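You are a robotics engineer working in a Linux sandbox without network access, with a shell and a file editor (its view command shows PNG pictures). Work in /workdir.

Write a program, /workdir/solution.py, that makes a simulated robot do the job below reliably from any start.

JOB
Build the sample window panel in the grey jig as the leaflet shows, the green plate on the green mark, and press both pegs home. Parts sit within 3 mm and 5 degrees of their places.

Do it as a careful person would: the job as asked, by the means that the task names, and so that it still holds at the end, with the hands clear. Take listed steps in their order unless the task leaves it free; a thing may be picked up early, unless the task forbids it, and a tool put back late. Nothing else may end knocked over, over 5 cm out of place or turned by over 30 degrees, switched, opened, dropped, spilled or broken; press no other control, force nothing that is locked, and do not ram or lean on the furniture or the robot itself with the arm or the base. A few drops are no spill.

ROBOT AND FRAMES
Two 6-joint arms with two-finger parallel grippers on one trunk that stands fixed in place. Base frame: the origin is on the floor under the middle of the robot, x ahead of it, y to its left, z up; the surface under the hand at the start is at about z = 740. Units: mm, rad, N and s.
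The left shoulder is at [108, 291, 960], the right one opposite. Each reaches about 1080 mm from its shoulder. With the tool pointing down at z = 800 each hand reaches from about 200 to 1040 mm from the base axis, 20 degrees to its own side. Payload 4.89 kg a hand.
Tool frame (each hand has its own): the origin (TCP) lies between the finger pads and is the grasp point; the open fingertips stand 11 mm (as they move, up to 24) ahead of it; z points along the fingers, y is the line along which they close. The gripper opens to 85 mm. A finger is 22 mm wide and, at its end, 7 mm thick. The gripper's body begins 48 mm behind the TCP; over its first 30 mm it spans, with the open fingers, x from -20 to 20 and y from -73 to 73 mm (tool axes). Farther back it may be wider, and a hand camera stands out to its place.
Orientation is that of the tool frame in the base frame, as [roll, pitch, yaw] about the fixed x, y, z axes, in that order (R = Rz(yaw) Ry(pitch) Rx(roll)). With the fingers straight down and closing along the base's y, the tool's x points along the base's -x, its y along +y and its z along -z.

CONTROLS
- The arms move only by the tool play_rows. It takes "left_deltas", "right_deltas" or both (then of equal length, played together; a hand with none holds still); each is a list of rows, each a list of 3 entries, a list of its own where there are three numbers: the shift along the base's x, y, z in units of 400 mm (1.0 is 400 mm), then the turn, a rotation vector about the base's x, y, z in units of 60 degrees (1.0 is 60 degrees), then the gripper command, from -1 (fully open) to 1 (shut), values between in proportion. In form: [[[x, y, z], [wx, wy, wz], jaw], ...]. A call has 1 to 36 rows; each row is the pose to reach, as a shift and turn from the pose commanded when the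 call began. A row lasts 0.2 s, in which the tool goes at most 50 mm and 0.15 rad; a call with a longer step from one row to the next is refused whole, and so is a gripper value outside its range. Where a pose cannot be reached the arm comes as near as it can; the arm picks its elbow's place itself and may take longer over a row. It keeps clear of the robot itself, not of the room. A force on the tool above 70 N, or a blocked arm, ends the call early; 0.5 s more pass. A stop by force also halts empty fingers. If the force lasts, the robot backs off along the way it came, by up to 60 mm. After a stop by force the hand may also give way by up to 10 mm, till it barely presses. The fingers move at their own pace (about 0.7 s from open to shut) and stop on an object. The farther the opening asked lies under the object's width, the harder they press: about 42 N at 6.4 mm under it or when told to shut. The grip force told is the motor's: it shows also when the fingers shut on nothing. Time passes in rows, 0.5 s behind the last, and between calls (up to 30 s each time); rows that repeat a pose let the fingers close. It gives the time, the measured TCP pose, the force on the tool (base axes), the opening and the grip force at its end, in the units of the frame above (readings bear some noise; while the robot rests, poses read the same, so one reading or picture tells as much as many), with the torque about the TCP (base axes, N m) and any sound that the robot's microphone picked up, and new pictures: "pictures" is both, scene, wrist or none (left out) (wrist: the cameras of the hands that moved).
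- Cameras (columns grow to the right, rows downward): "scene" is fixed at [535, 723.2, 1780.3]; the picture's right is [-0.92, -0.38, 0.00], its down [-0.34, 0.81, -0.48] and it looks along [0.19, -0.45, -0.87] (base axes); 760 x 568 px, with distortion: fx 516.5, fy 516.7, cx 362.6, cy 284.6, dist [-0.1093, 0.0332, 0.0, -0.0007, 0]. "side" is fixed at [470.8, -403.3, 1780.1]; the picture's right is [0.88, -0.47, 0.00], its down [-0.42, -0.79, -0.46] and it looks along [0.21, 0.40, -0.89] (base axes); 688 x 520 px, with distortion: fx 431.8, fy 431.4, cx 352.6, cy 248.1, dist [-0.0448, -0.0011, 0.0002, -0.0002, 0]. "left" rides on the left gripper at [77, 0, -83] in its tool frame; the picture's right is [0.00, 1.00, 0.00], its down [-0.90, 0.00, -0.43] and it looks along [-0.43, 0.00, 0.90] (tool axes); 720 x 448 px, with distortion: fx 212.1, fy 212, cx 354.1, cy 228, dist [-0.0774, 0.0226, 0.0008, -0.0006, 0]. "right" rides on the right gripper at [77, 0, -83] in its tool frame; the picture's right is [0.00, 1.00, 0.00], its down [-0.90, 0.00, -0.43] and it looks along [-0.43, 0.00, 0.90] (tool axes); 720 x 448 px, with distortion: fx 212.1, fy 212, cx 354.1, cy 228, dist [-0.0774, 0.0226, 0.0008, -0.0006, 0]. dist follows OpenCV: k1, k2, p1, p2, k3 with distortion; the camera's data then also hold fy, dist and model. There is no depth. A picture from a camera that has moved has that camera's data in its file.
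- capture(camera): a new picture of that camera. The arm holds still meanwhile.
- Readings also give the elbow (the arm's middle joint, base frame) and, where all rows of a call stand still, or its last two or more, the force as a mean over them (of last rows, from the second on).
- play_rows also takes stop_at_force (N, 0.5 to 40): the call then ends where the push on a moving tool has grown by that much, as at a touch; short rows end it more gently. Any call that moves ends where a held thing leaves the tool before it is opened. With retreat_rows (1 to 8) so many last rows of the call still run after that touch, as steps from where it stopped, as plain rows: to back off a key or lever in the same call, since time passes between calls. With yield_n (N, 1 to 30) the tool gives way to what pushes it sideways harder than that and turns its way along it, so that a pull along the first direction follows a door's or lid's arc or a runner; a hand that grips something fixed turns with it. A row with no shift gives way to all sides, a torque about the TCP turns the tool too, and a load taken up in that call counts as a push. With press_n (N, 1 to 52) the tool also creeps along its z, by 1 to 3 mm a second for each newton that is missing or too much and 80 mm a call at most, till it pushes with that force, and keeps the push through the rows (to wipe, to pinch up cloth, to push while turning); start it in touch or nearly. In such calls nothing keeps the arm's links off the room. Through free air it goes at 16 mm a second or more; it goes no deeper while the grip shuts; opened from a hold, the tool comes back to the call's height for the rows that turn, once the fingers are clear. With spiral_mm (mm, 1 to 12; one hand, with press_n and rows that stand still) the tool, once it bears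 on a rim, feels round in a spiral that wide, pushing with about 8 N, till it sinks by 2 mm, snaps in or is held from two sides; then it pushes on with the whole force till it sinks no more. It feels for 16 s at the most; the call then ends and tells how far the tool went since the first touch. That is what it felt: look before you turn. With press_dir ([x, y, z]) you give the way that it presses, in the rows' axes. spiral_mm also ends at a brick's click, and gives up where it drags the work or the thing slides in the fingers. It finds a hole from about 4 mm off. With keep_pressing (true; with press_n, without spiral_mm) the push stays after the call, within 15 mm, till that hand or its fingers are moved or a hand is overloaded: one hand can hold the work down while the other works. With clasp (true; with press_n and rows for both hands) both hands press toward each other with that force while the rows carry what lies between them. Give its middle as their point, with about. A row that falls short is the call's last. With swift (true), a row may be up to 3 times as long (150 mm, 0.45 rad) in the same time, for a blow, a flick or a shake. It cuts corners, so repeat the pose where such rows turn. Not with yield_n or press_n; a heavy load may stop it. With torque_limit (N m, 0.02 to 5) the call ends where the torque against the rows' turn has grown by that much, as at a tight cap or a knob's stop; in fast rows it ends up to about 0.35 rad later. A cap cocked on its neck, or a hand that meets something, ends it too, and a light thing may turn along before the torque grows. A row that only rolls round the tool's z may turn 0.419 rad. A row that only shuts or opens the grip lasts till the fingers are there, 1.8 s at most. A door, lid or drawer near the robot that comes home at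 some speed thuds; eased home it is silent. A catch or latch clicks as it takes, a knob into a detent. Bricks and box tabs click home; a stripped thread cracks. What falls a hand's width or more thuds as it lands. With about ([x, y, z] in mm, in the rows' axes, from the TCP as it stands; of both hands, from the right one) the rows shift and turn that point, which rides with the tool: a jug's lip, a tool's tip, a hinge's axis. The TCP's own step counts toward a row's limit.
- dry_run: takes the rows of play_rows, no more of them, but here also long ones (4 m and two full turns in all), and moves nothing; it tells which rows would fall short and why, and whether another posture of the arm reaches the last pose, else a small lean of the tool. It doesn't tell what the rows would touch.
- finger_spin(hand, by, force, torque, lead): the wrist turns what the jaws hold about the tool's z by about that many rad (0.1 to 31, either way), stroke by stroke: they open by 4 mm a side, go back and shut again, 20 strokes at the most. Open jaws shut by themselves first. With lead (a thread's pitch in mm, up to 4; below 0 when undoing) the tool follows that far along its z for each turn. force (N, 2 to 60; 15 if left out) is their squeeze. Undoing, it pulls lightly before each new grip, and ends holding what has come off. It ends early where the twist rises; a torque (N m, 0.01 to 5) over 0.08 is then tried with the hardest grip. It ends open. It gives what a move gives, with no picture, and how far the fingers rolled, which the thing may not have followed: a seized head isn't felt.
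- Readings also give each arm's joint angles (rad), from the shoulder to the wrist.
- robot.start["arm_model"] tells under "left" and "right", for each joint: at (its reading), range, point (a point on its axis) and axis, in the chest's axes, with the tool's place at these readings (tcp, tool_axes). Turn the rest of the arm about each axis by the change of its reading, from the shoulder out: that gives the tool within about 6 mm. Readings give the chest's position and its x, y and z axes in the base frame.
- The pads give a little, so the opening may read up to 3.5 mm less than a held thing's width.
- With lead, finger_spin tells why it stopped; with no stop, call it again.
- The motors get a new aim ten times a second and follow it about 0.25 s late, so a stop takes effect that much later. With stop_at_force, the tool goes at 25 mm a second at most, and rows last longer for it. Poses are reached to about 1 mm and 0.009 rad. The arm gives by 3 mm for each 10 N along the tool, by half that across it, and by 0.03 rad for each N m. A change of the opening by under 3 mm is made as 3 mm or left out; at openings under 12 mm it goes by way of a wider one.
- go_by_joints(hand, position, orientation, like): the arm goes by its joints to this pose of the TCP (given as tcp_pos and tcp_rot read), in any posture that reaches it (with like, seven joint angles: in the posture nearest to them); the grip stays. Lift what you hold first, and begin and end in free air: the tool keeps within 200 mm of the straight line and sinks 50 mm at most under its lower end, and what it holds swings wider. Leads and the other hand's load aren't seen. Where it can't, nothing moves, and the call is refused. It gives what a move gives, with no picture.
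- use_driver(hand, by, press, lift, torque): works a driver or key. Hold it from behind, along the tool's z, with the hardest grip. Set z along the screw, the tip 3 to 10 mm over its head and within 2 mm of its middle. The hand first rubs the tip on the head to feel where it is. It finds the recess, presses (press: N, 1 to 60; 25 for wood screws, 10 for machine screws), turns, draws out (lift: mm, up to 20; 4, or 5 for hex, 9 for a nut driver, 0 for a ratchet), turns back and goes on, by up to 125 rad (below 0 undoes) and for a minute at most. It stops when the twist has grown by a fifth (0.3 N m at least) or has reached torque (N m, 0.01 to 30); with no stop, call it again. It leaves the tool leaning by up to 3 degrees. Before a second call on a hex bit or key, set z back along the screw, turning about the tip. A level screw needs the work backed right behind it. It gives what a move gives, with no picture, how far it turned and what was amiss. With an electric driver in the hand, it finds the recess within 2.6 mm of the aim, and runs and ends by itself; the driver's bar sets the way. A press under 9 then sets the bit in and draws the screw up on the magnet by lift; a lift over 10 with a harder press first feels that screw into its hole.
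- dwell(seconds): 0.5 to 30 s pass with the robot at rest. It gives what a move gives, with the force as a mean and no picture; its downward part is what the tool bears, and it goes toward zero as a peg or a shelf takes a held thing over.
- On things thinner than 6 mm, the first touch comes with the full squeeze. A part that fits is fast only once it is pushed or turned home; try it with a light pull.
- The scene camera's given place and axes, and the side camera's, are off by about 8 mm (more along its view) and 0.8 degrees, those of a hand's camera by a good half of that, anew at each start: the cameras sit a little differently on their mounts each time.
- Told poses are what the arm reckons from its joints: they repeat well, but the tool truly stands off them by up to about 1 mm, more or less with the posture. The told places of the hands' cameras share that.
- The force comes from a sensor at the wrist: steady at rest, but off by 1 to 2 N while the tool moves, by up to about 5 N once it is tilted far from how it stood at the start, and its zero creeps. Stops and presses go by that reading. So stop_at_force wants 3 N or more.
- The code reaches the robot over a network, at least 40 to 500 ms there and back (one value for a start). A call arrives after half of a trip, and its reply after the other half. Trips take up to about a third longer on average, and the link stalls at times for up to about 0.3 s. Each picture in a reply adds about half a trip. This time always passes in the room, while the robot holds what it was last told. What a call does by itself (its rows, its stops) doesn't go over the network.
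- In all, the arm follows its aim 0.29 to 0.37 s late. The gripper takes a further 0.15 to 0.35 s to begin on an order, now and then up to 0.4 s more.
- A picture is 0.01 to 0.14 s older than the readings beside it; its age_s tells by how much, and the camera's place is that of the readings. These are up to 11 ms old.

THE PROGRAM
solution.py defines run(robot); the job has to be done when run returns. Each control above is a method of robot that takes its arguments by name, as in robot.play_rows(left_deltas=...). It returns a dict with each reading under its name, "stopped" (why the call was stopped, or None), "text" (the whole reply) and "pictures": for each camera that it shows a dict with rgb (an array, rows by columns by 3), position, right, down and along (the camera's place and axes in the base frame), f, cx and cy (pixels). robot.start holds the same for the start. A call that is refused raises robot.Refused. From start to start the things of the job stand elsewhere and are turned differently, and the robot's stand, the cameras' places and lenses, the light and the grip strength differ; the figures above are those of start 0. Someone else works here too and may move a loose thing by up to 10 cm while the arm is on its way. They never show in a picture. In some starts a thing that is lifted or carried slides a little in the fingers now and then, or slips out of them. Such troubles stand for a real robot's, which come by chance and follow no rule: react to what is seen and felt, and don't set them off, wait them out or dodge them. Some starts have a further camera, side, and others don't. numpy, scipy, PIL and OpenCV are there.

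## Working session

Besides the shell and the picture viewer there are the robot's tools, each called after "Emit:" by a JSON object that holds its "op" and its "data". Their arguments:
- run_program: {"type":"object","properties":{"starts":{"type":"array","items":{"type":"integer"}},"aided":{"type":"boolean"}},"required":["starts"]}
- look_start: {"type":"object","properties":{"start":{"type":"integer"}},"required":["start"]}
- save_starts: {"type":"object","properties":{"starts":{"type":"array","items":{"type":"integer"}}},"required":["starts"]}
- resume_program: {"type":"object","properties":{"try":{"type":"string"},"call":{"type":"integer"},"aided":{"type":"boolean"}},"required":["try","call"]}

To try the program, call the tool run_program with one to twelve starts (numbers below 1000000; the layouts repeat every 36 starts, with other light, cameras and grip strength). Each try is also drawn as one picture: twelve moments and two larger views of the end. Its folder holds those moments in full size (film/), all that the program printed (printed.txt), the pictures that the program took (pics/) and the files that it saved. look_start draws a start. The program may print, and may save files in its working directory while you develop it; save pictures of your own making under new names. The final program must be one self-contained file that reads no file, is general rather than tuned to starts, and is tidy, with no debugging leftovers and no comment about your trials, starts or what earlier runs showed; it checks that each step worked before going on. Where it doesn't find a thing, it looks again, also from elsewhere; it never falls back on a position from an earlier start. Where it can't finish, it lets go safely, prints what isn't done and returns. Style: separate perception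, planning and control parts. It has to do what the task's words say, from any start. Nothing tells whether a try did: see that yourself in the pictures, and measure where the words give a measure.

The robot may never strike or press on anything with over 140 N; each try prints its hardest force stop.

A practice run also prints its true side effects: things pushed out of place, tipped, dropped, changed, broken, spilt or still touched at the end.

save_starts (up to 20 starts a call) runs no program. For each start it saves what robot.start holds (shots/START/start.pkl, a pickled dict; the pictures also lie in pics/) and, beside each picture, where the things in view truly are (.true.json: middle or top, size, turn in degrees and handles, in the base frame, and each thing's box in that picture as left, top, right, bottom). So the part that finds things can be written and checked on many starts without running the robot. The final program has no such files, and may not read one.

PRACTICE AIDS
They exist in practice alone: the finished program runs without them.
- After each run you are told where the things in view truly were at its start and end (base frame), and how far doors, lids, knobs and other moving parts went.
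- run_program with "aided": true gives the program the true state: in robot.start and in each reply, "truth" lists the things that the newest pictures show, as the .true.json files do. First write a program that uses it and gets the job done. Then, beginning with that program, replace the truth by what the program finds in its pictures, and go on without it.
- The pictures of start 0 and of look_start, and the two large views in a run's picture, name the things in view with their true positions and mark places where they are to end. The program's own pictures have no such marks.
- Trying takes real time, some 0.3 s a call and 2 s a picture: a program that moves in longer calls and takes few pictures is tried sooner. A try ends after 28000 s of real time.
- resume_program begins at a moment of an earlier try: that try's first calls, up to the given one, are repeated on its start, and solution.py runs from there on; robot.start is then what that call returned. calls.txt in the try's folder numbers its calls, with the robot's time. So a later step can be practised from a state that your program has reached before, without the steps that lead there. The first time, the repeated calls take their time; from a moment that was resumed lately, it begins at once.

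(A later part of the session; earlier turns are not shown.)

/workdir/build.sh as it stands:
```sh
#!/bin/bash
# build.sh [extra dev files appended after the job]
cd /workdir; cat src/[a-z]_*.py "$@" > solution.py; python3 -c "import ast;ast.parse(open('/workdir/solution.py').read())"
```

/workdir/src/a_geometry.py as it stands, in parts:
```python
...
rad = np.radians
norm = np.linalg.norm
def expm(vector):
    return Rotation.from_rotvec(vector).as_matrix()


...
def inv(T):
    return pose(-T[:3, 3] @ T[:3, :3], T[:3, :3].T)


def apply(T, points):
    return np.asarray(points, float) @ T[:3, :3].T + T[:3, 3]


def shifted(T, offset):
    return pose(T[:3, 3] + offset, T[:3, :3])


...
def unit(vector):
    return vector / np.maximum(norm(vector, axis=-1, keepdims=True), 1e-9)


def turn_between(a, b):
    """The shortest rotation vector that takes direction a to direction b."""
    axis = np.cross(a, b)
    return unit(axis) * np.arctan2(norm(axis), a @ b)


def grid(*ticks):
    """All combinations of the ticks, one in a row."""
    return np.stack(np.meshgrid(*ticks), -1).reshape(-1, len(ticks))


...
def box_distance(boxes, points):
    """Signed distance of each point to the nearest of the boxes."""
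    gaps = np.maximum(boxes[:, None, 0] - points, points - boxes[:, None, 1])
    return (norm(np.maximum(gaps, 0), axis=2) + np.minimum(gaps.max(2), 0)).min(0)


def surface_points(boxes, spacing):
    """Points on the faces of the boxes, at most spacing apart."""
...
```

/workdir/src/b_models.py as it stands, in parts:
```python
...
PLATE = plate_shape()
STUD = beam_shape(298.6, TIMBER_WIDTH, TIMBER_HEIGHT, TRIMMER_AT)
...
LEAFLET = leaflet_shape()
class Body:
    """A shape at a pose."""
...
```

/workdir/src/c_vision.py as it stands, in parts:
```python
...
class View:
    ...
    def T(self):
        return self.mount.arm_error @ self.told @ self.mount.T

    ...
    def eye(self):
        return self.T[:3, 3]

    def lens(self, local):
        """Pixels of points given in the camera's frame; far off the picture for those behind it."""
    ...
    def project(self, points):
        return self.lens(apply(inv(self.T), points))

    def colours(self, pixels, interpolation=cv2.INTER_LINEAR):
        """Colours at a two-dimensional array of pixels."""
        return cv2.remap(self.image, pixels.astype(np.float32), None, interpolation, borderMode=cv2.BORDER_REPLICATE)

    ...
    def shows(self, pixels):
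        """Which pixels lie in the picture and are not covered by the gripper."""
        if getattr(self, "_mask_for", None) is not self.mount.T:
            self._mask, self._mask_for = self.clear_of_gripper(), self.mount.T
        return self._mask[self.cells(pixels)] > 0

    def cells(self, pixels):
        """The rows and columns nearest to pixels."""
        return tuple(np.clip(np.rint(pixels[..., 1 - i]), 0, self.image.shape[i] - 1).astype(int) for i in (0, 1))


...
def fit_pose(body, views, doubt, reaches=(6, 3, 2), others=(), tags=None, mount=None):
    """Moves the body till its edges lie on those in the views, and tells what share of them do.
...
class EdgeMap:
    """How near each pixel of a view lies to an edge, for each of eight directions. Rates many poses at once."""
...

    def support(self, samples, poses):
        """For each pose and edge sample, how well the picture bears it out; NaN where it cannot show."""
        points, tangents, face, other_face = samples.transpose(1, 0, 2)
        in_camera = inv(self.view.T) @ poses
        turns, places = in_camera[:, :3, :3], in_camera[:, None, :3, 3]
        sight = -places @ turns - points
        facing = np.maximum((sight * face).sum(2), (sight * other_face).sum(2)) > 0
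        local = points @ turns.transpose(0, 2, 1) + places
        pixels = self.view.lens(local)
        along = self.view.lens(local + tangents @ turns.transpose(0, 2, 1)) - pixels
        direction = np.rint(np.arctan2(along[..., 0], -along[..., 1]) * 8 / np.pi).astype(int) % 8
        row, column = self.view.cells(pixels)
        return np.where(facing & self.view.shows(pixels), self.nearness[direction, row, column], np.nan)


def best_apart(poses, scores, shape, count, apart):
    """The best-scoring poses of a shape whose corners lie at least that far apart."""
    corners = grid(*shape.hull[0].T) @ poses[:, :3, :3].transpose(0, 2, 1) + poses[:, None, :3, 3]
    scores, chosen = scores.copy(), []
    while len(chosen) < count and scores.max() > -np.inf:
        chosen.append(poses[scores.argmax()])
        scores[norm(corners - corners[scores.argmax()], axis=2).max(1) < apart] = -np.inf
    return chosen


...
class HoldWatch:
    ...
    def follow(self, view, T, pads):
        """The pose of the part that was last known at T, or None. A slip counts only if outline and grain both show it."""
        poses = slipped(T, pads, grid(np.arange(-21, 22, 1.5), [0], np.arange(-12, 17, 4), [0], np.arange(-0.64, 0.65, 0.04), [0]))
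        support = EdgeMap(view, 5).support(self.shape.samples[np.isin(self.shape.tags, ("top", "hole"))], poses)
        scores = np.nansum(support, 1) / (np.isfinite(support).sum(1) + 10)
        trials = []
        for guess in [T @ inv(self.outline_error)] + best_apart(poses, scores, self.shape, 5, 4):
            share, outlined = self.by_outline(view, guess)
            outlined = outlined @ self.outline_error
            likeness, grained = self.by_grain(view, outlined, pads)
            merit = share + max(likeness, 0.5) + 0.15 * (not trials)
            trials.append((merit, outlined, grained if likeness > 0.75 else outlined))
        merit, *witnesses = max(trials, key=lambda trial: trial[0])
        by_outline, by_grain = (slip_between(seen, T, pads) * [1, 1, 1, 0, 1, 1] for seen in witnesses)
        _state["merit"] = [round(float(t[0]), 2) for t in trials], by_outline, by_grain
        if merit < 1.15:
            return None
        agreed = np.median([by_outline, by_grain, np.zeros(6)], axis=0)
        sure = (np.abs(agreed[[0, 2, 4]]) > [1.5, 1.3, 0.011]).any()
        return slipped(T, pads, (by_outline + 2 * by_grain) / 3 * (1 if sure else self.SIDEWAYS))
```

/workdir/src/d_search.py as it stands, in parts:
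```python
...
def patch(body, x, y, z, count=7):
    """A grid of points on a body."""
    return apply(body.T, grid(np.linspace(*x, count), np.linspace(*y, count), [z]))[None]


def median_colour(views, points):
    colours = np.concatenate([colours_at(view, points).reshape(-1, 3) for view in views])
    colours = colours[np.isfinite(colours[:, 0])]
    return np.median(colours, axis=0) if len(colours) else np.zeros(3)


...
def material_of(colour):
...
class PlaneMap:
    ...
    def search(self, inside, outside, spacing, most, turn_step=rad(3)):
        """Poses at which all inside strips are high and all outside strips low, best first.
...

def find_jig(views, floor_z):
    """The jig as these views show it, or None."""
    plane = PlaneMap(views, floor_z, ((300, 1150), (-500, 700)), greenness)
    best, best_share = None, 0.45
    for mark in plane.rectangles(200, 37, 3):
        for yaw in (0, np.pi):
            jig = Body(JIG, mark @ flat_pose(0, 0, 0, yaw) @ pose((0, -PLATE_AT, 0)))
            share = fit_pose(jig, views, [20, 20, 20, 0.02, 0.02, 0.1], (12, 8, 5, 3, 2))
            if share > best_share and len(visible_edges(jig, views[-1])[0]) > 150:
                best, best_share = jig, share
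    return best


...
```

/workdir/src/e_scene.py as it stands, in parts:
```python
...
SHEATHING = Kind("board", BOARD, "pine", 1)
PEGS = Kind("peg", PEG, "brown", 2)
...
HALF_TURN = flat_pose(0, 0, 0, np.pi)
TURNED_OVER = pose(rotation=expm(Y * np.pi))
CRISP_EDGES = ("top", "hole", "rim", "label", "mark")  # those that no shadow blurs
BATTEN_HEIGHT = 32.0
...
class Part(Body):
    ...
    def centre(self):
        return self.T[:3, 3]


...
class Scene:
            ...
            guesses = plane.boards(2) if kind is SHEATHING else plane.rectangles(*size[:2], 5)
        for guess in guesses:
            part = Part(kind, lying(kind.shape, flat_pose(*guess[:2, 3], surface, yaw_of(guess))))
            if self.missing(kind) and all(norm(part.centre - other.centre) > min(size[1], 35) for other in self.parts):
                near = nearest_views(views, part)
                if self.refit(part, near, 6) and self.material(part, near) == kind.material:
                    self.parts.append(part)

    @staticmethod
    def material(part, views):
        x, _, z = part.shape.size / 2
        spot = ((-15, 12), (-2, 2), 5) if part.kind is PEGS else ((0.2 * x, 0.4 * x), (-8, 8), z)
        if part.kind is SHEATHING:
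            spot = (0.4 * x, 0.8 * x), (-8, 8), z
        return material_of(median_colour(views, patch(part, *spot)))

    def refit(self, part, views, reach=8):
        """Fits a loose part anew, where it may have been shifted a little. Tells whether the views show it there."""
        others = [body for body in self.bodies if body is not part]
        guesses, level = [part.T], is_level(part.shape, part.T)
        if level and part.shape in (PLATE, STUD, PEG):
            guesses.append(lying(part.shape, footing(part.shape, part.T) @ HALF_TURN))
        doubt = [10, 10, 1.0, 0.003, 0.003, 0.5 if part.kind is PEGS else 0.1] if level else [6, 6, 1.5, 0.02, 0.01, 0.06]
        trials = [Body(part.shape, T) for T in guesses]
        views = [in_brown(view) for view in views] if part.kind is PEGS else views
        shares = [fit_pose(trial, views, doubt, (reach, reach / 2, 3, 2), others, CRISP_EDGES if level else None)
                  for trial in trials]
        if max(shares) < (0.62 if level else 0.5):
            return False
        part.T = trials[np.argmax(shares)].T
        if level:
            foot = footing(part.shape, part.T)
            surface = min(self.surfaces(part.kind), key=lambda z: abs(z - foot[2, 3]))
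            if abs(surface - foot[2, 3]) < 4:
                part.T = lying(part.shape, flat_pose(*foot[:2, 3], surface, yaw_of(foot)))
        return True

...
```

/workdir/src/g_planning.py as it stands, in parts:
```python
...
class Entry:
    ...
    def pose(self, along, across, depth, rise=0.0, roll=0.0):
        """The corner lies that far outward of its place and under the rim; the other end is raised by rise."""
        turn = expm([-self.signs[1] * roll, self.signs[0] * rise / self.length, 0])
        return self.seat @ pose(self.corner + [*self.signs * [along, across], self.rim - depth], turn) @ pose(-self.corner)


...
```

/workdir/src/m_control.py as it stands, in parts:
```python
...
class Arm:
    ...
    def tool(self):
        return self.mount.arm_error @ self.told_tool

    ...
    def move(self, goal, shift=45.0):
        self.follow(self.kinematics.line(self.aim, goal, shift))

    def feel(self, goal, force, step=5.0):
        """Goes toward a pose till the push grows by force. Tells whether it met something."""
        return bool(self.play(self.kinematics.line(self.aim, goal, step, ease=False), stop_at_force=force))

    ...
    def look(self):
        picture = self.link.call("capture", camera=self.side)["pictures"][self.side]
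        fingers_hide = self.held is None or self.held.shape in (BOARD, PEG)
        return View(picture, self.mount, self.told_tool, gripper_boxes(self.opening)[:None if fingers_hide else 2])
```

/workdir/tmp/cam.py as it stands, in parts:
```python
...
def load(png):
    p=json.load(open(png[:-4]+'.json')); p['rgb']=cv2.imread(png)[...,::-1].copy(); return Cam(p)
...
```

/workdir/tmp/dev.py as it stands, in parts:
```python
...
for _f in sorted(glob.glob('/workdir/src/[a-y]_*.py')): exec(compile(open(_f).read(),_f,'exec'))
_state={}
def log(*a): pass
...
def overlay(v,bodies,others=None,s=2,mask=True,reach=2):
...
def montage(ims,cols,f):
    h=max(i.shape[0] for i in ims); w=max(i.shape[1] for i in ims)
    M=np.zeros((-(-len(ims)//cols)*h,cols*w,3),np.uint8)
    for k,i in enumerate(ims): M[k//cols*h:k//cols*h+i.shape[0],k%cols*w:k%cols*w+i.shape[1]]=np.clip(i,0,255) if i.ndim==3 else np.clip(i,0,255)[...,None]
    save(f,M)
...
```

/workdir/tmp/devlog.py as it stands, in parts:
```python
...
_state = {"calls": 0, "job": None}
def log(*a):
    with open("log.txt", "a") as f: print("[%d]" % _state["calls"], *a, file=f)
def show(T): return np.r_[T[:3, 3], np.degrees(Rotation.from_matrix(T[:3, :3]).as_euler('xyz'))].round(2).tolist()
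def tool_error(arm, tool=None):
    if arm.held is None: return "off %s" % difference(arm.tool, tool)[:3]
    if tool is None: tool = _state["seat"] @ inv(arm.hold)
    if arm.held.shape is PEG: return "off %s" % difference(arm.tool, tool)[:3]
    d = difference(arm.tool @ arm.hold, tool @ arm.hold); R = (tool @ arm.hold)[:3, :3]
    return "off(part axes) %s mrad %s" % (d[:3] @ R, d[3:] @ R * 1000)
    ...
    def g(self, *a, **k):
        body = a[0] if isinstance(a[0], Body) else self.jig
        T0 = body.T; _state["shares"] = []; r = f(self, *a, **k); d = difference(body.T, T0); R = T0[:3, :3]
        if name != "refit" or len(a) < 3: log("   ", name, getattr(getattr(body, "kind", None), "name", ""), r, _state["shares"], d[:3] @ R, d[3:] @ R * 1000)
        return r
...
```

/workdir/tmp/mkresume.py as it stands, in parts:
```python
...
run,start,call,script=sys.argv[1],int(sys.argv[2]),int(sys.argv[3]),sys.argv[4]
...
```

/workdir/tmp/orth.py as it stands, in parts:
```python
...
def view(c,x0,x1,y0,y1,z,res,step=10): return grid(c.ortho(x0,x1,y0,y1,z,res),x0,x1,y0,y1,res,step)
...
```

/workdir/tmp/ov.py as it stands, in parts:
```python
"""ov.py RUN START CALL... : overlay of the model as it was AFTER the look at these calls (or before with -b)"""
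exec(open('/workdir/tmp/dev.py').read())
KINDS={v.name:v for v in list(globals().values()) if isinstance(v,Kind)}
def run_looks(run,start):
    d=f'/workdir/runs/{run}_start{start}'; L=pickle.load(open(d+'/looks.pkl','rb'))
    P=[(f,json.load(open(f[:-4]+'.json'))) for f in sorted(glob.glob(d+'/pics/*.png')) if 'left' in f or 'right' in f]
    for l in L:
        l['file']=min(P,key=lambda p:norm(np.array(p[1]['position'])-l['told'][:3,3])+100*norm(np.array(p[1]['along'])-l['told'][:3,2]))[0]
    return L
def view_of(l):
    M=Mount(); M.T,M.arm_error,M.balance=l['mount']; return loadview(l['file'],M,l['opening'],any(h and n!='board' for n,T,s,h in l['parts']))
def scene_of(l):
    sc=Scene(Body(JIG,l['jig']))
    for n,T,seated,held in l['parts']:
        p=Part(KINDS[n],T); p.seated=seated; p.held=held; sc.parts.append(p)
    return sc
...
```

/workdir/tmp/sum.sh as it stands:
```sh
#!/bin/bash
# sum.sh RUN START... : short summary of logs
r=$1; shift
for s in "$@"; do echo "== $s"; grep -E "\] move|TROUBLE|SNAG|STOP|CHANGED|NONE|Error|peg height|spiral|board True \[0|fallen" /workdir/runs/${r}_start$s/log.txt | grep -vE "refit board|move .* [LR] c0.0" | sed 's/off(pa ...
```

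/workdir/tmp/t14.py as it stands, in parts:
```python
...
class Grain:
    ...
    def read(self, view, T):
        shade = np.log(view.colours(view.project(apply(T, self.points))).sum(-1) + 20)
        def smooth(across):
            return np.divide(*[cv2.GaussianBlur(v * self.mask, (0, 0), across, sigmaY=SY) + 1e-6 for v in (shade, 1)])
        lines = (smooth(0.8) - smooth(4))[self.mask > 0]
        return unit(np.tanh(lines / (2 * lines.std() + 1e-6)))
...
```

View /workdir/tmp/a.png

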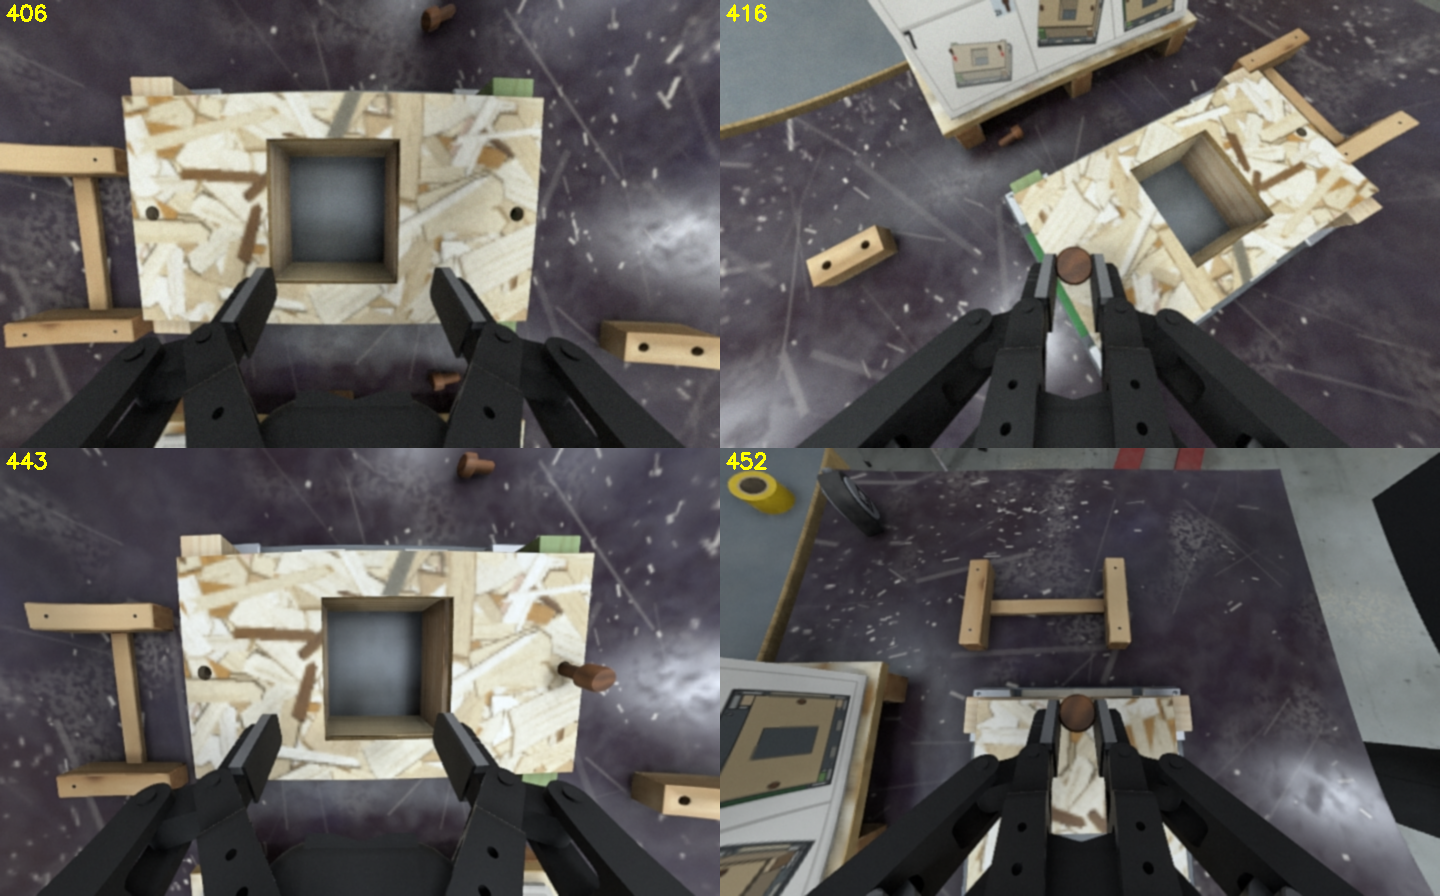

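```bash
cd /workdir; python3 -c "
import json;d=json.load(open('shots/21/pics/000_scene.true.json'));print([t for t in d['things'] if 'peg' in t['name']][0])" | cut -c1-400
cat > tmp/x5.py <<'E'
def truths(job, arm):
    r = job.link.call("capture", camera="scene"); t = r.get("truth"); t = t["things"] if isinstance(t, dict) else t
    if isinstance(t, dict): t = sum(t.values(), [])
    return [(x["name"][:5], {k: v for k, v in x.items() if k in ("centre", "tilt", "yaw")}) for x in t if any(k in x["name"] for k in ("peg", "board", "sole"))]
def experiment(job):
    arm = [a for a in job.arms if a.held][0]; part = arm.held; sc = job.scene
    seat = shifted(part.T, Z * (sc.floor_z + 63.5 - part.centre[2])); _state["seat"] = seat; log("seat", show(seat)); log(truths(job, arm))
    home = seat @ inv(arm.hold); back = unit(home[:3, 0] * [1, 1, 0])
    for d in (25, 18):
        arm.move(shifted(home, Z * 39 - back * d), 20); arm.follow([arm.aim] * 2); arm.look()
    for dx, dy in ((0, 0), (2, 0), (0, 2), (-2, 0), (0, -2), (2, 2), (-2, 2), (-2, -2), (2, -2), (5, 5)):
        arm.move(shifted(home, (dx, dy, 36)), 20); arm.follow([arm.aim] * 2)
        met = arm.feel(shifted(home, (dx, dy, 13)), 3, 1.0)
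        log((dx, dy), met, tool_error(arm), arm.push)
        if (dx, dy) in ((0, 0), (5, 5)) or arm.tool[2, 3] - home[2, 3] < 22: log("     ", truths(job, arm))
        arm.move(shifted(arm.aim, Z * (home[2, 3] + 36 - arm.aim[2, 3])), 10)
    arm.look()
E
python3 tmp/mkresume.py 020 21 416 tmp/x5.py
```

```text
{'name': 'oak peg', 'centre': [962.0, 156.0, 749.0], 'size': [21.0, 21.0, 41.0], 'yaw': 129.0, 'tilt': 80, 'foot_top_z': [734.0, 764.0], 'box': [267, 245, 284, 263]}
```

Emit:
{"op": "resume_program", "data": {"try": "020_start21", "call": 416, "aided": true}}

```text
start 21: the program ran to its end; ended at 977 s after 51 calls; force stops 0; side effects: wp peg1 is still touched; picture: runs/021_start21/film.png
truly, at the start (base frame, mm): sole plate middle [724.0, 408.0, 771.0], turned -179.0 degrees; head plate middle [672.0, 494.0, 771.0], turned 170.0 degrees; wall stud middle [756.0, 258.0, 771.0], turned -5.0 degrees; window trimmer middle [957.0, 295.0, 771.0], turned -84.0 degrees; insulation block middle [685.0, -533.0, 770.0], turned -55.0 degrees; wall stud middle [765.0, 336.0, 771.0], turned 1.0 degrees; window trimmer middle [942.0, -15.0, 771.0], turned -92.0 degrees; insulation block middle [845.0, -472.0, 770.0], turned -84.0 degrees; sheathing board middle [775.0, -320.0, 776.0], turned 0.0 degrees; oak peg middle [962.0, 156.0, 749.0], turned 129.0 degrees; oak peg middle [938.0, 555.0, 749.0], turned 98.0 degrees
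truly, at the end (base frame, mm): sole plate middle [730.0, 170.0, 789.0], turned -180.0 degrees; head plate middle [730.0, -151.0, 789.0], turned 0.0 degrees; wall stud middle [811.0, 10.0, 789.0], turned 90.0 degrees; window trimmer middle [730.0, 84.0, 789.0], turned -180.0 degrees; insulation block middle [729.0, -108.0, 788.0], turned -90.0 degrees; wall stud middle [648.0, 9.0, 789.0], turned -90.0 degrees; window trimmer middle [729.0, -65.0, 789.0], turned -180.0 degrees; insulation block middle [730.0, 127.0, 788.0], turned -90.0 degrees; sheathing board middle [730.0, 11.0, 825.0], turned 90.0 degrees; oak peg middle [962.0, 156.0, 749.0], turned 129.0 degrees; oak peg middle [736.0, 179.0, 858.0], turned 139.0 degrees; leaflet middle [1094.0, 10.0, 923.0], turned -90.0 degrees
```

```bash
cd /workdir; sed "s/'centre': //g; s/'//g; s/  */ /g" runs/021_start21/log.txt | cut -c1-260; cd tmp; python3 ov.py 021 21 420 423 470
```

```text
[416] seat [730.27, 174.13, 821.61, -85.12, 89.84, 64.47]
[417] [(sole , {[730.0, 170.0, 789.0], yaw: -180.0, tilt: 0}), (sheat, {[731.0, 11.0, 825.0], yaw: 90.0, tilt: 0}), (oak p, {[962.0, 156.0, 749.0], yaw: 129.0, tilt: 80}), (oak p, {[730.0, 174.0, 907.0], yaw: 139.0, tilt: 2})]
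[426] (0, 0) True off [ 0.5 -0.3 27.2] [ 0.5 -0.6 1. ]
[427] [(sole , {[730.0, 170.0, 789.0], yaw: -180.0, tilt: 0}), (sheat, {[731.0, 11.0, 825.0], yaw: 90.0, tilt: 0}), (oak p, {[962.0, 156.0, 749.0], yaw: 129.0, tilt: 80}), (oak p, {[731.0, 174.0, 850.0], yaw: 139.0, tilt: 2})]
[431] (2, 0) True off [ 2. -0.3 27. ] [0.3 0.2 1.4]
[435] (0, 2) True off [-0.2 2.6 28.1] [-0.1 0.6 0.4]
[439] (-2, 0) True off [-1.8 -0.7 27. ] [ 0.3 -0.7 0.7]
[443] (0, -2) True off [ 0.5 -2.1 18.2] [ 0.6 -0.6 0.9]
[444] [(sole , {[730.0, 170.0, 789.0], yaw: -180.0, tilt: 0}), (sheat, {[731.0, 11.0, 825.0], yaw: 90.0, tilt: 0}), (oak p, {[962.0, 156.0, 749.0], yaw: 129.0, tilt: 80}), (oak p, {[731.0, 172.0, 840.0], yaw: 139.0, tilt: 2})]
[448] (2, 2) True off [ 1.7 1.7 27.9] [ 0.6 -0.3 1.1]
[452] (-2, 2) True off [-1.5 2. 27.9] [ 0. -0.2 1.1]
[456] (-2, -2) True off [-2.1 -1.6 24.3] [ 0.1 -0.2 0.7]
[460] (2, -2) True off [ 1.8 -2.4 27. ] [ 0.2 -0.2 0.4]
[464] (5, 5) True off [ 5.4 5.1 28.3] [ 0.3 -0.1 0.8]
[465] [(sole , {[730.0, 170.0, 789.0], yaw: -180.0, tilt: 0}), (sheat, {[730.0, 11.0, 825.0], yaw: 90.0, tilt: 0}), (oak p, {[962.0, 156.0, 749.0], yaw: 129.0, tilt: 80}), (oak p, {[736.0, 179.0, 851.0], yaw: 139.0, tilt: 2})]
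```

View /workdir/tmp/a.png

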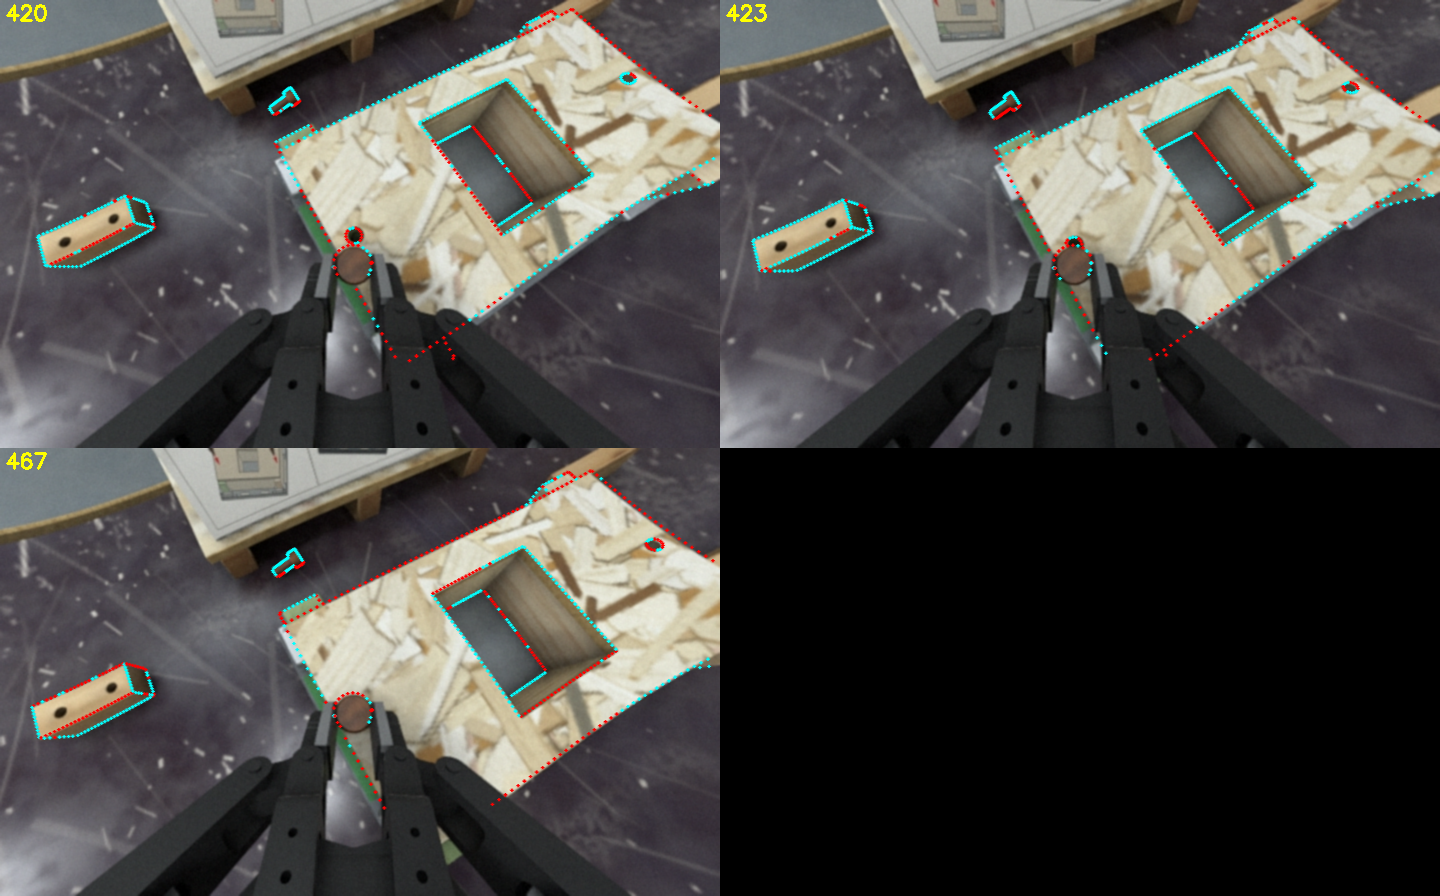

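```bash
cd /workdir
python3 - <<'E'
p='src/c_vision.py'; s=open(p).read()
i=s.index('    def support(self, samples, poses):'); j=s.index('def best_apart')
s=s[:i]+'''    def at(self, points, tangents):
        """How well the picture bears out edges given in the camera's frame; NaN where it cannot show them."""
        pixels = self.view.lens(points)
        along = self.view.lens(points + tangents) - pixels
        direction = np.rint(np.arctan2(along[..., 0], -along[..., 1]) * 8 / np.pi).astype(int) % 8
        return np.where(self.view.shows(pixels), self.nearness[(direction, *self.view.cells(pixels))], np.nan)

    def support(self, samples, poses):
        """The same for the edge samples of a shape at each of many poses."""
        points, tangents, face, other_face = samples.transpose(1, 0, 2)
        in_camera = inv(self.view.T) @ poses
        turns, places = in_camera[:, :3, :3], in_camera[:, None, :3, 3]
        sight = -places @ turns - points
        facing = np.maximum((sight * face).sum(2), (sight * other_face).sum(2)) > 0
        turns = turns.transpose(0, 2, 1)
        return np.where(facing, self.at(points @ turns + places, tangents @ turns), np.nan)


def mean_support(support, doubt):
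    """The mean of each row. Rows with few entries count for less."""
    return np.nansum(support, -1) / (np.isfinite(support).sum(-1) + doubt)


'''+s[j:]
s=s.replace("        scores = np.nansum(support, 1) / (np.isfinite(support).sum(1) + 10)\n","        scores = mean_support(support, 10)\n")
s=s.replace('''    def colours(self, pixels''','''    def sights(self, pixels):
        """The directions in which these pixels look."""
        matrix = np.array([[self.focal[0], 0, self.centre[0]], [0, self.focal[1], self.centre[1]], [0, 0, 1]])
        flat = cv2.undistortPoints(pixels.reshape(-1, 1, 2).astype(float), matrix, self.dist).reshape(pixels.shape)
        return flat @ self.T[:3, :2].T + self.T[:3, 2]

    def colours(self, pixels''')
open(p,'w').write(s)

p='src/d_search.py'; s=open(p).read()
s=s.replace('''def find_jig(''','''def straight_edges(view):
    """The directions in which a view sees the two ends of each of its long straight edges."""
    found = cv2.createLineSegmentDetector().detect(np.clip(view.image.mean(2), 0, 255).astype(np.uint8))[0]
    ends = np.zeros((1, 2, 2)) if found is None else found.reshape(-1, 2, 2)
    sights = view.sights(ends)
    return sights[(norm(ends[:, 0] - ends[:, 1], axis=1) > 30) & view.shows(ends).all(1) & (sights[..., 2] < 0).all(1)]


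def lines_in_space(maps, heights, centre, radius):
    """Straight edges near a place that several views agree on, as their two ends, the most telling first."""
    pairs, shares, lines = grid(heights, heights)[..., None], np.linspace(0.08, 0.92, 6)[:, None], []
    for own in maps:
        for sights in straight_edges(own.view):
            ends = own.view.eye + sights * (pairs - own.view.eye[2]) / sights[:, 2:]
            ends = ends[(norm(ends[..., :2] - centre[:2], axis=2) < radius).all(1)]
            if len(ends):
                spans = ends[:, 1:] - ends[:, :1]
                support = mean_support(np.concatenate(
                    [other.at(apply(inv(other.view.T), ends[:, :1] + shares * spans), unit(spans) @ other.view.T[:3, :3])
                     for other in maps if other is not own], axis=1), 5)
                best = support.argmax()
                lines.append((support[best] ** 3 * np.sqrt(norm(spans[best])), ends[best]))
    return [ends for _, ends in sorted(lines, key=lambda line: -line[0])]


def poses_along(shape, ends):
    """Poses of a shape that put one of its lengthwise edges on a line."""
    length, along = norm(ends[1] - ends[0]), unit(ends[1] - ends[0])
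    spare = max(shape.size[0] - length, 0) / 2 + 4
    slides, rolls, ways = grid(np.arange(-spare, spare + 1, 5.0), rad(np.arange(0, 360, 5)), [-1, 1]).T
    line = pose(ends.mean(0), expm(turn_between(X, along)))
    corners = np.c_[slides, ways * shape.size[1] / 2, np.full(len(ways), shape.size[2] / 2)]
    return line @ pose(rotation=expm(X * rolls[:, None])) @ pose(corners)


def find_jig(''')
open(p,'w').write(s)

p='src/e_scene.py'; s=open(p).read()
i=s.index('    @staticmethod\n    def material'); j=s.index('    def refit(')
s=s[:i]+'''    def depth_of(self, points):
        """How deep each point lies in the table or in a known thing; below zero where it is clear of all."""
        depth = self.table_z - points[:, 2]
        for body in self.bodies + [Body(LEAFLET, self.jig.T)]:
            local = apply(inv(body.T), points)
            near = box_distance(body.shape.hull, local) < 10
            depth[near] = np.maximum(depth[near], -box_distance(body.shape.boxes, local[near]))
        return depth

    def discover_fallen(self, kind, views, place):
        """Adds a part that may lie any way up and lean on others. Straight edges that belong to nothing known give the lead."""
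        shape, maps = kind.shape, [EdgeMap(view, 5) for view in views]
        samples = shape.samples[::len(shape.samples) // 70]
        leads, guesses = [], []
        for ends in lines_in_space(maps, self.table_z + np.arange(0, 170, 5.0), place, 340):
            points = np.linspace(*ends, 5)
            known = np.median(self.depth_of(points)) > -4
            if len(leads) < 14 and not known and all(norm(np.cross(points - a, unit(b - a)), axis=1).max() > 4 for a, b in leads):
                leads.append(ends)
                poses = poses_along(shape, ends)
                inner = surface_points(shape.hull, 50) @ poses[:, :3, :3].transpose(0, 2, 1) + poses[:, None, :3, 3]
                depths = self.depth_of(inner.reshape(-1, 3)).reshape(len(poses), -1).max(1)
                poses = poses[(depths < 8) & (depths > -20)]
                if len(poses):
                    scores = mean_support(np.concatenate([edges.support(samples, poses) for edges in maps], axis=1), 30)
                    guesses += [(scores[i], poses[i]) for i in np.argsort(-scores)[:20]]
        trials = []
        for guess in best_apart(*map(np.array, list(zip(*guesses))[::-1]), shape, 6, 12) if guesses else []:
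            rough = Body(shape, guess)
            fit_pose(rough, views, [8, 8, 8, 0.1, 0.05, 0.05], (6, 4, 3), self.bodies)
            for flip in FLIPS if shape in (PLATE, STUD) else FLIPS[:1]:
                part = Part(kind, rough.T @ flip)
                share = fit_pose(part, views, [5, 5, 5, 0.1, 0.03, 0.03], (4, 3, 2), self.bodies)
                trials.append((share * (self.material(part, views) == kind.material), part))
        _dbg[:] = leads, guesses, trials
        share, part = max(trials, key=lambda trial: trial[0], default=(0, None))
        if share > 0.55:
            self.parts.append(part)

    @staticmethod
    def material(part, views):
        """What the face of a part that is turned up seems to be made of."""
        if part.kind is PEGS:
            return material_of(median_colour(views, patch(part, (-15, 12), (-2, 2), 5)))
        axis, half = np.abs(part.T[2, :3]).argmax(), part.shape.size / 2
        points = grid(np.linspace(0.4, 0.8, 7) if part.kind is SHEATHING else np.linspace(0.2, 0.4, 7),
                      *[np.linspace(-0.3, 0.3, 4)] * 2) * half
        points[:, axis] = half[axis] * np.sign(part.T[2, axis])
        return material_of(median_colour(views, apply(part.T, points)[None]))

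'''+s[j:]
s=s.replace("TURNED_OVER = pose(rotation=expm(Y * np.pi))\n","FLIPS = [np.eye(4)] + [pose(rotation=expm(axis * np.pi)) for axis in (X, Y, Z)]  # these leave a box as it is\n")
open(p,'w').write(s)
p='tmp/dev.py'; s=open(p).read()
s=s.replace("_state={}","_state={}; _dbg=[]"); open(p,'w').write(s)
E
grep -n TURNED_OVER src/*.py; cd tmp; cat > t18.py <<'E'
"""t18.py RUN START FIRSTCALL kind [nviews]: general search on the ring views"""
__name__='x'; exec(open('ov.py').read())
def test(run,start,first,kname,n=6,draw=True):
    L=[l for l in run_looks(run,start) if l['call']>=first][:n]; V=[view_of(l) for l in L]; sc=scene_of(L[0]); k=[v for v in KINDS.values() if v.name.startswith(kname)][0]
    place=(V[0].mount.arm_error@V[0].told_tool)[:3,3]; n0=len(sc.parts); t=time.time()
    sc.discover_fallen(k,V,place); leads,guesses,trials=_dbg
    print(run,start,first,k.name,'%.0fs'%(time.time()-t),len(leads),'best guess %.2f'%max([g[0] for g in guesses]+[0]),[round(t[0],2) for t in trials][:12],show(sc.parts[-1].T).round(1) if len(sc.parts)>n0 else None)
    ims=[]
    for v in V:
        im=overlay(v,sc.parts[n0:],sc.bodies,s=1,mask=False)
        for i,e in enumerate(leads):
            p=v.project(e); cv2.line(im,*[tuple(np.clip(q,-999,999).astype(int)) for q in p],(255,0,255) if i<4 else (80,80,255),1)
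        ims.append(im)
    return ims
if len(sys.argv)>1: montage(test(sys.argv[1],sys.argv[2],int(sys.argv[3]),sys.argv[4],int((sys.argv+[6])[5])),2,'a.png')
E
python3 t18.py 020 5 331 board; python3 t18.py 020 3 255 insul; python3 t18.py 020 12 75 head
```

```text
020 5 331 board 14s 14 best guess 0.65 [0.97, 0.95, 0.97, 0.95, 0.97, 0.97] [678.8 111.3 833.7 179.9  -0.3 -90.5]
020 3 255 insulation block 2s 14 best guess 0.57 [0.74, 0.74, 0.74, 0.74, 0.64, 0.42] [ 512.9 -530.2  764.3  -93.7   -0.   -83.3]
020 12 75 head plate 6s 14 best guess 0.71 [0.94, 0.71, 0.95, 0.73, 0.95, 0.73, 0.94, 0.71, 0.71, 0.94, 0.73, 0.95] [ 681.5  -39.   799.1 -179.7   -3.9 -162.9]
```

View /workdir/tmp/a.png

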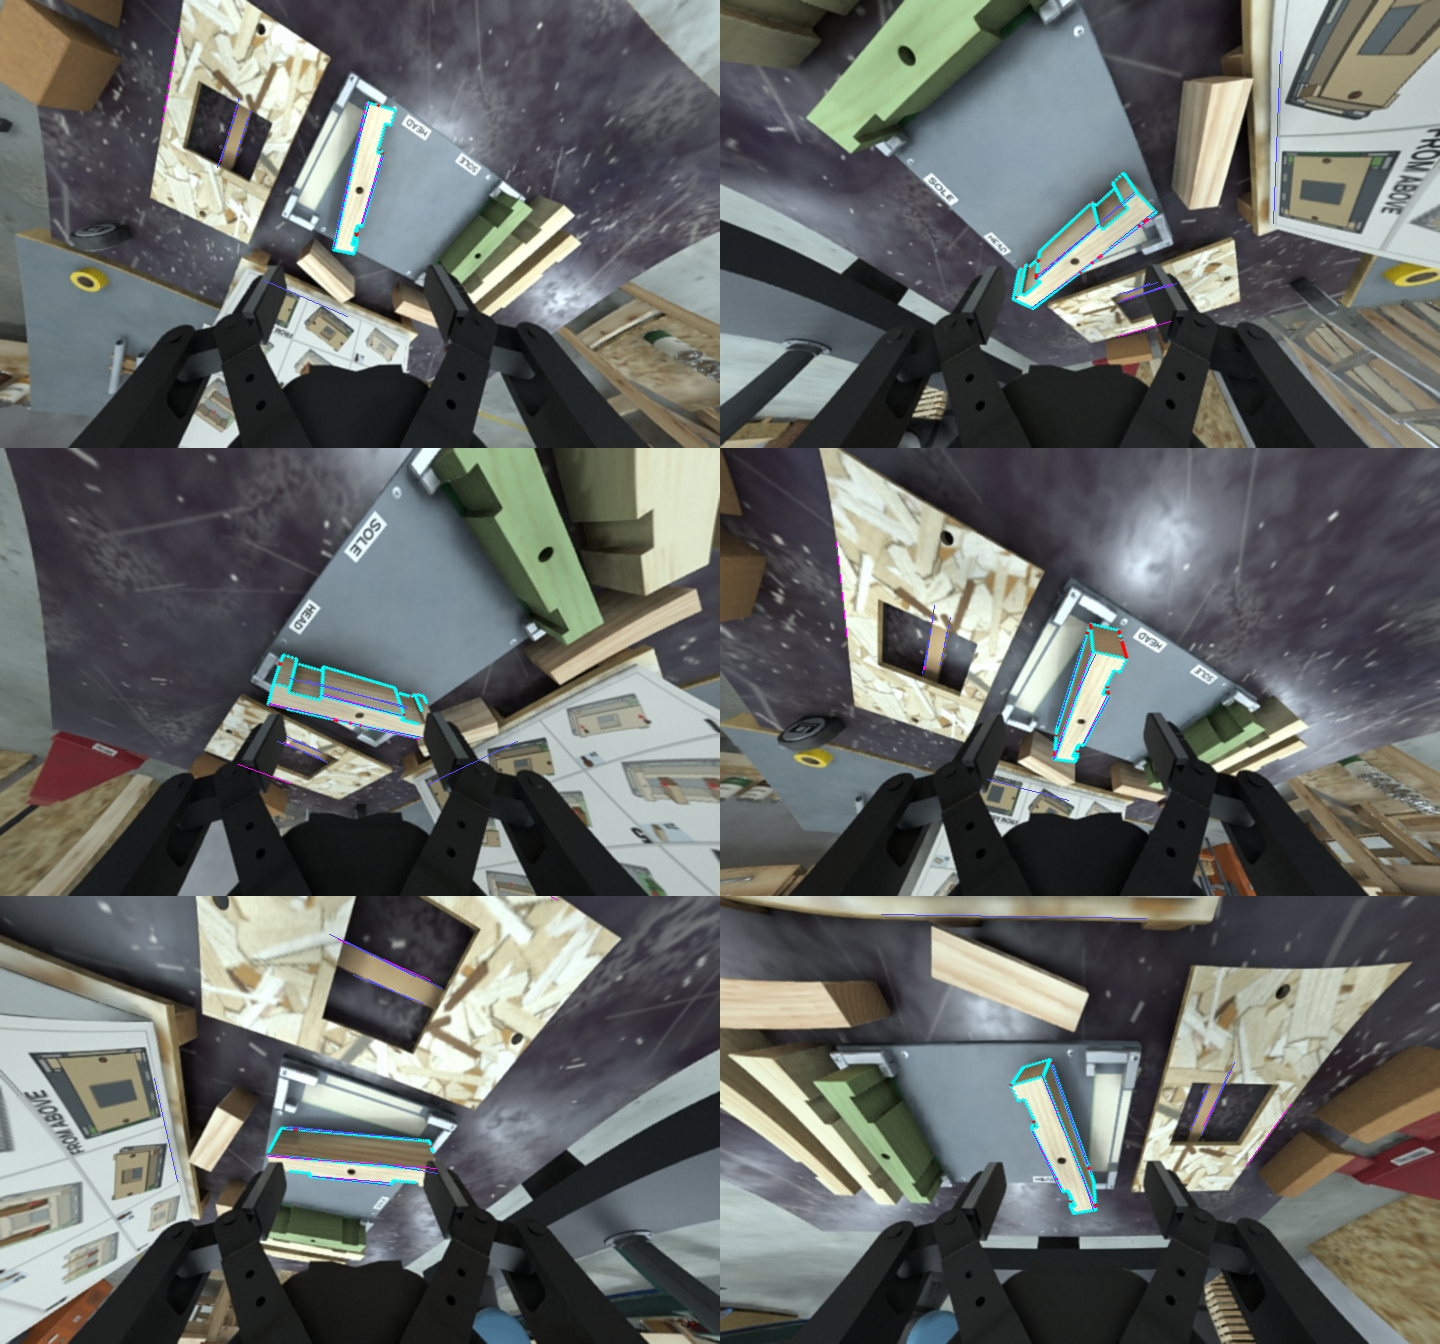

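```bash
cd /workdir; ls; wc -l src/*.py tmp/devlog.py; cat build.sh; ls runs
```

```text
build.sh
pics
runs
shots
solution.py
src
start0
tmp
  121 src/a_geometry.py
  195 src/b_models.py
  291 src/c_vision.py
  195 src/d_search.py
  185 src/e_scene.py
   71 src/f_kinematics.py
  284 src/g_planning.py
  126 src/m_control.py
  327 src/n_skills.py
  126 src/z_job.py
   67 tmp/devlog.py
 1988 total
#!/bin/bash
# build.sh [extra dev files appended after the job]
cd /workdir; cat src/[a-z]_*.py "$@" > solution.py; python3 -c "import ast;ast.parse(open('/workdir/solution.py').read())"
003_start1
004_start0
005_start0
006_start9
007_start1
007_start11
007_start17
007_start18
007_start19
007_start2
007_start28
007_start3
007_start33
007_start4
007_start6
007_start7
008_start3
009_start1
009_start17
009_start3
009_start4
010_start1
010_start12
010_start17
010_start26
010_start27
010_start4
011_start26
012_start4
013_start4
014_start4
015_start4
016_start26
017_start26
018_start0
018_start21
018_start26
018_start28
018_start33
018_start4
018_start5
018_start8
019_start0
019_start26
019_start4
019_start8
020_start12
020_start21
020_start3
020_start33
020_start5
021_start21
```

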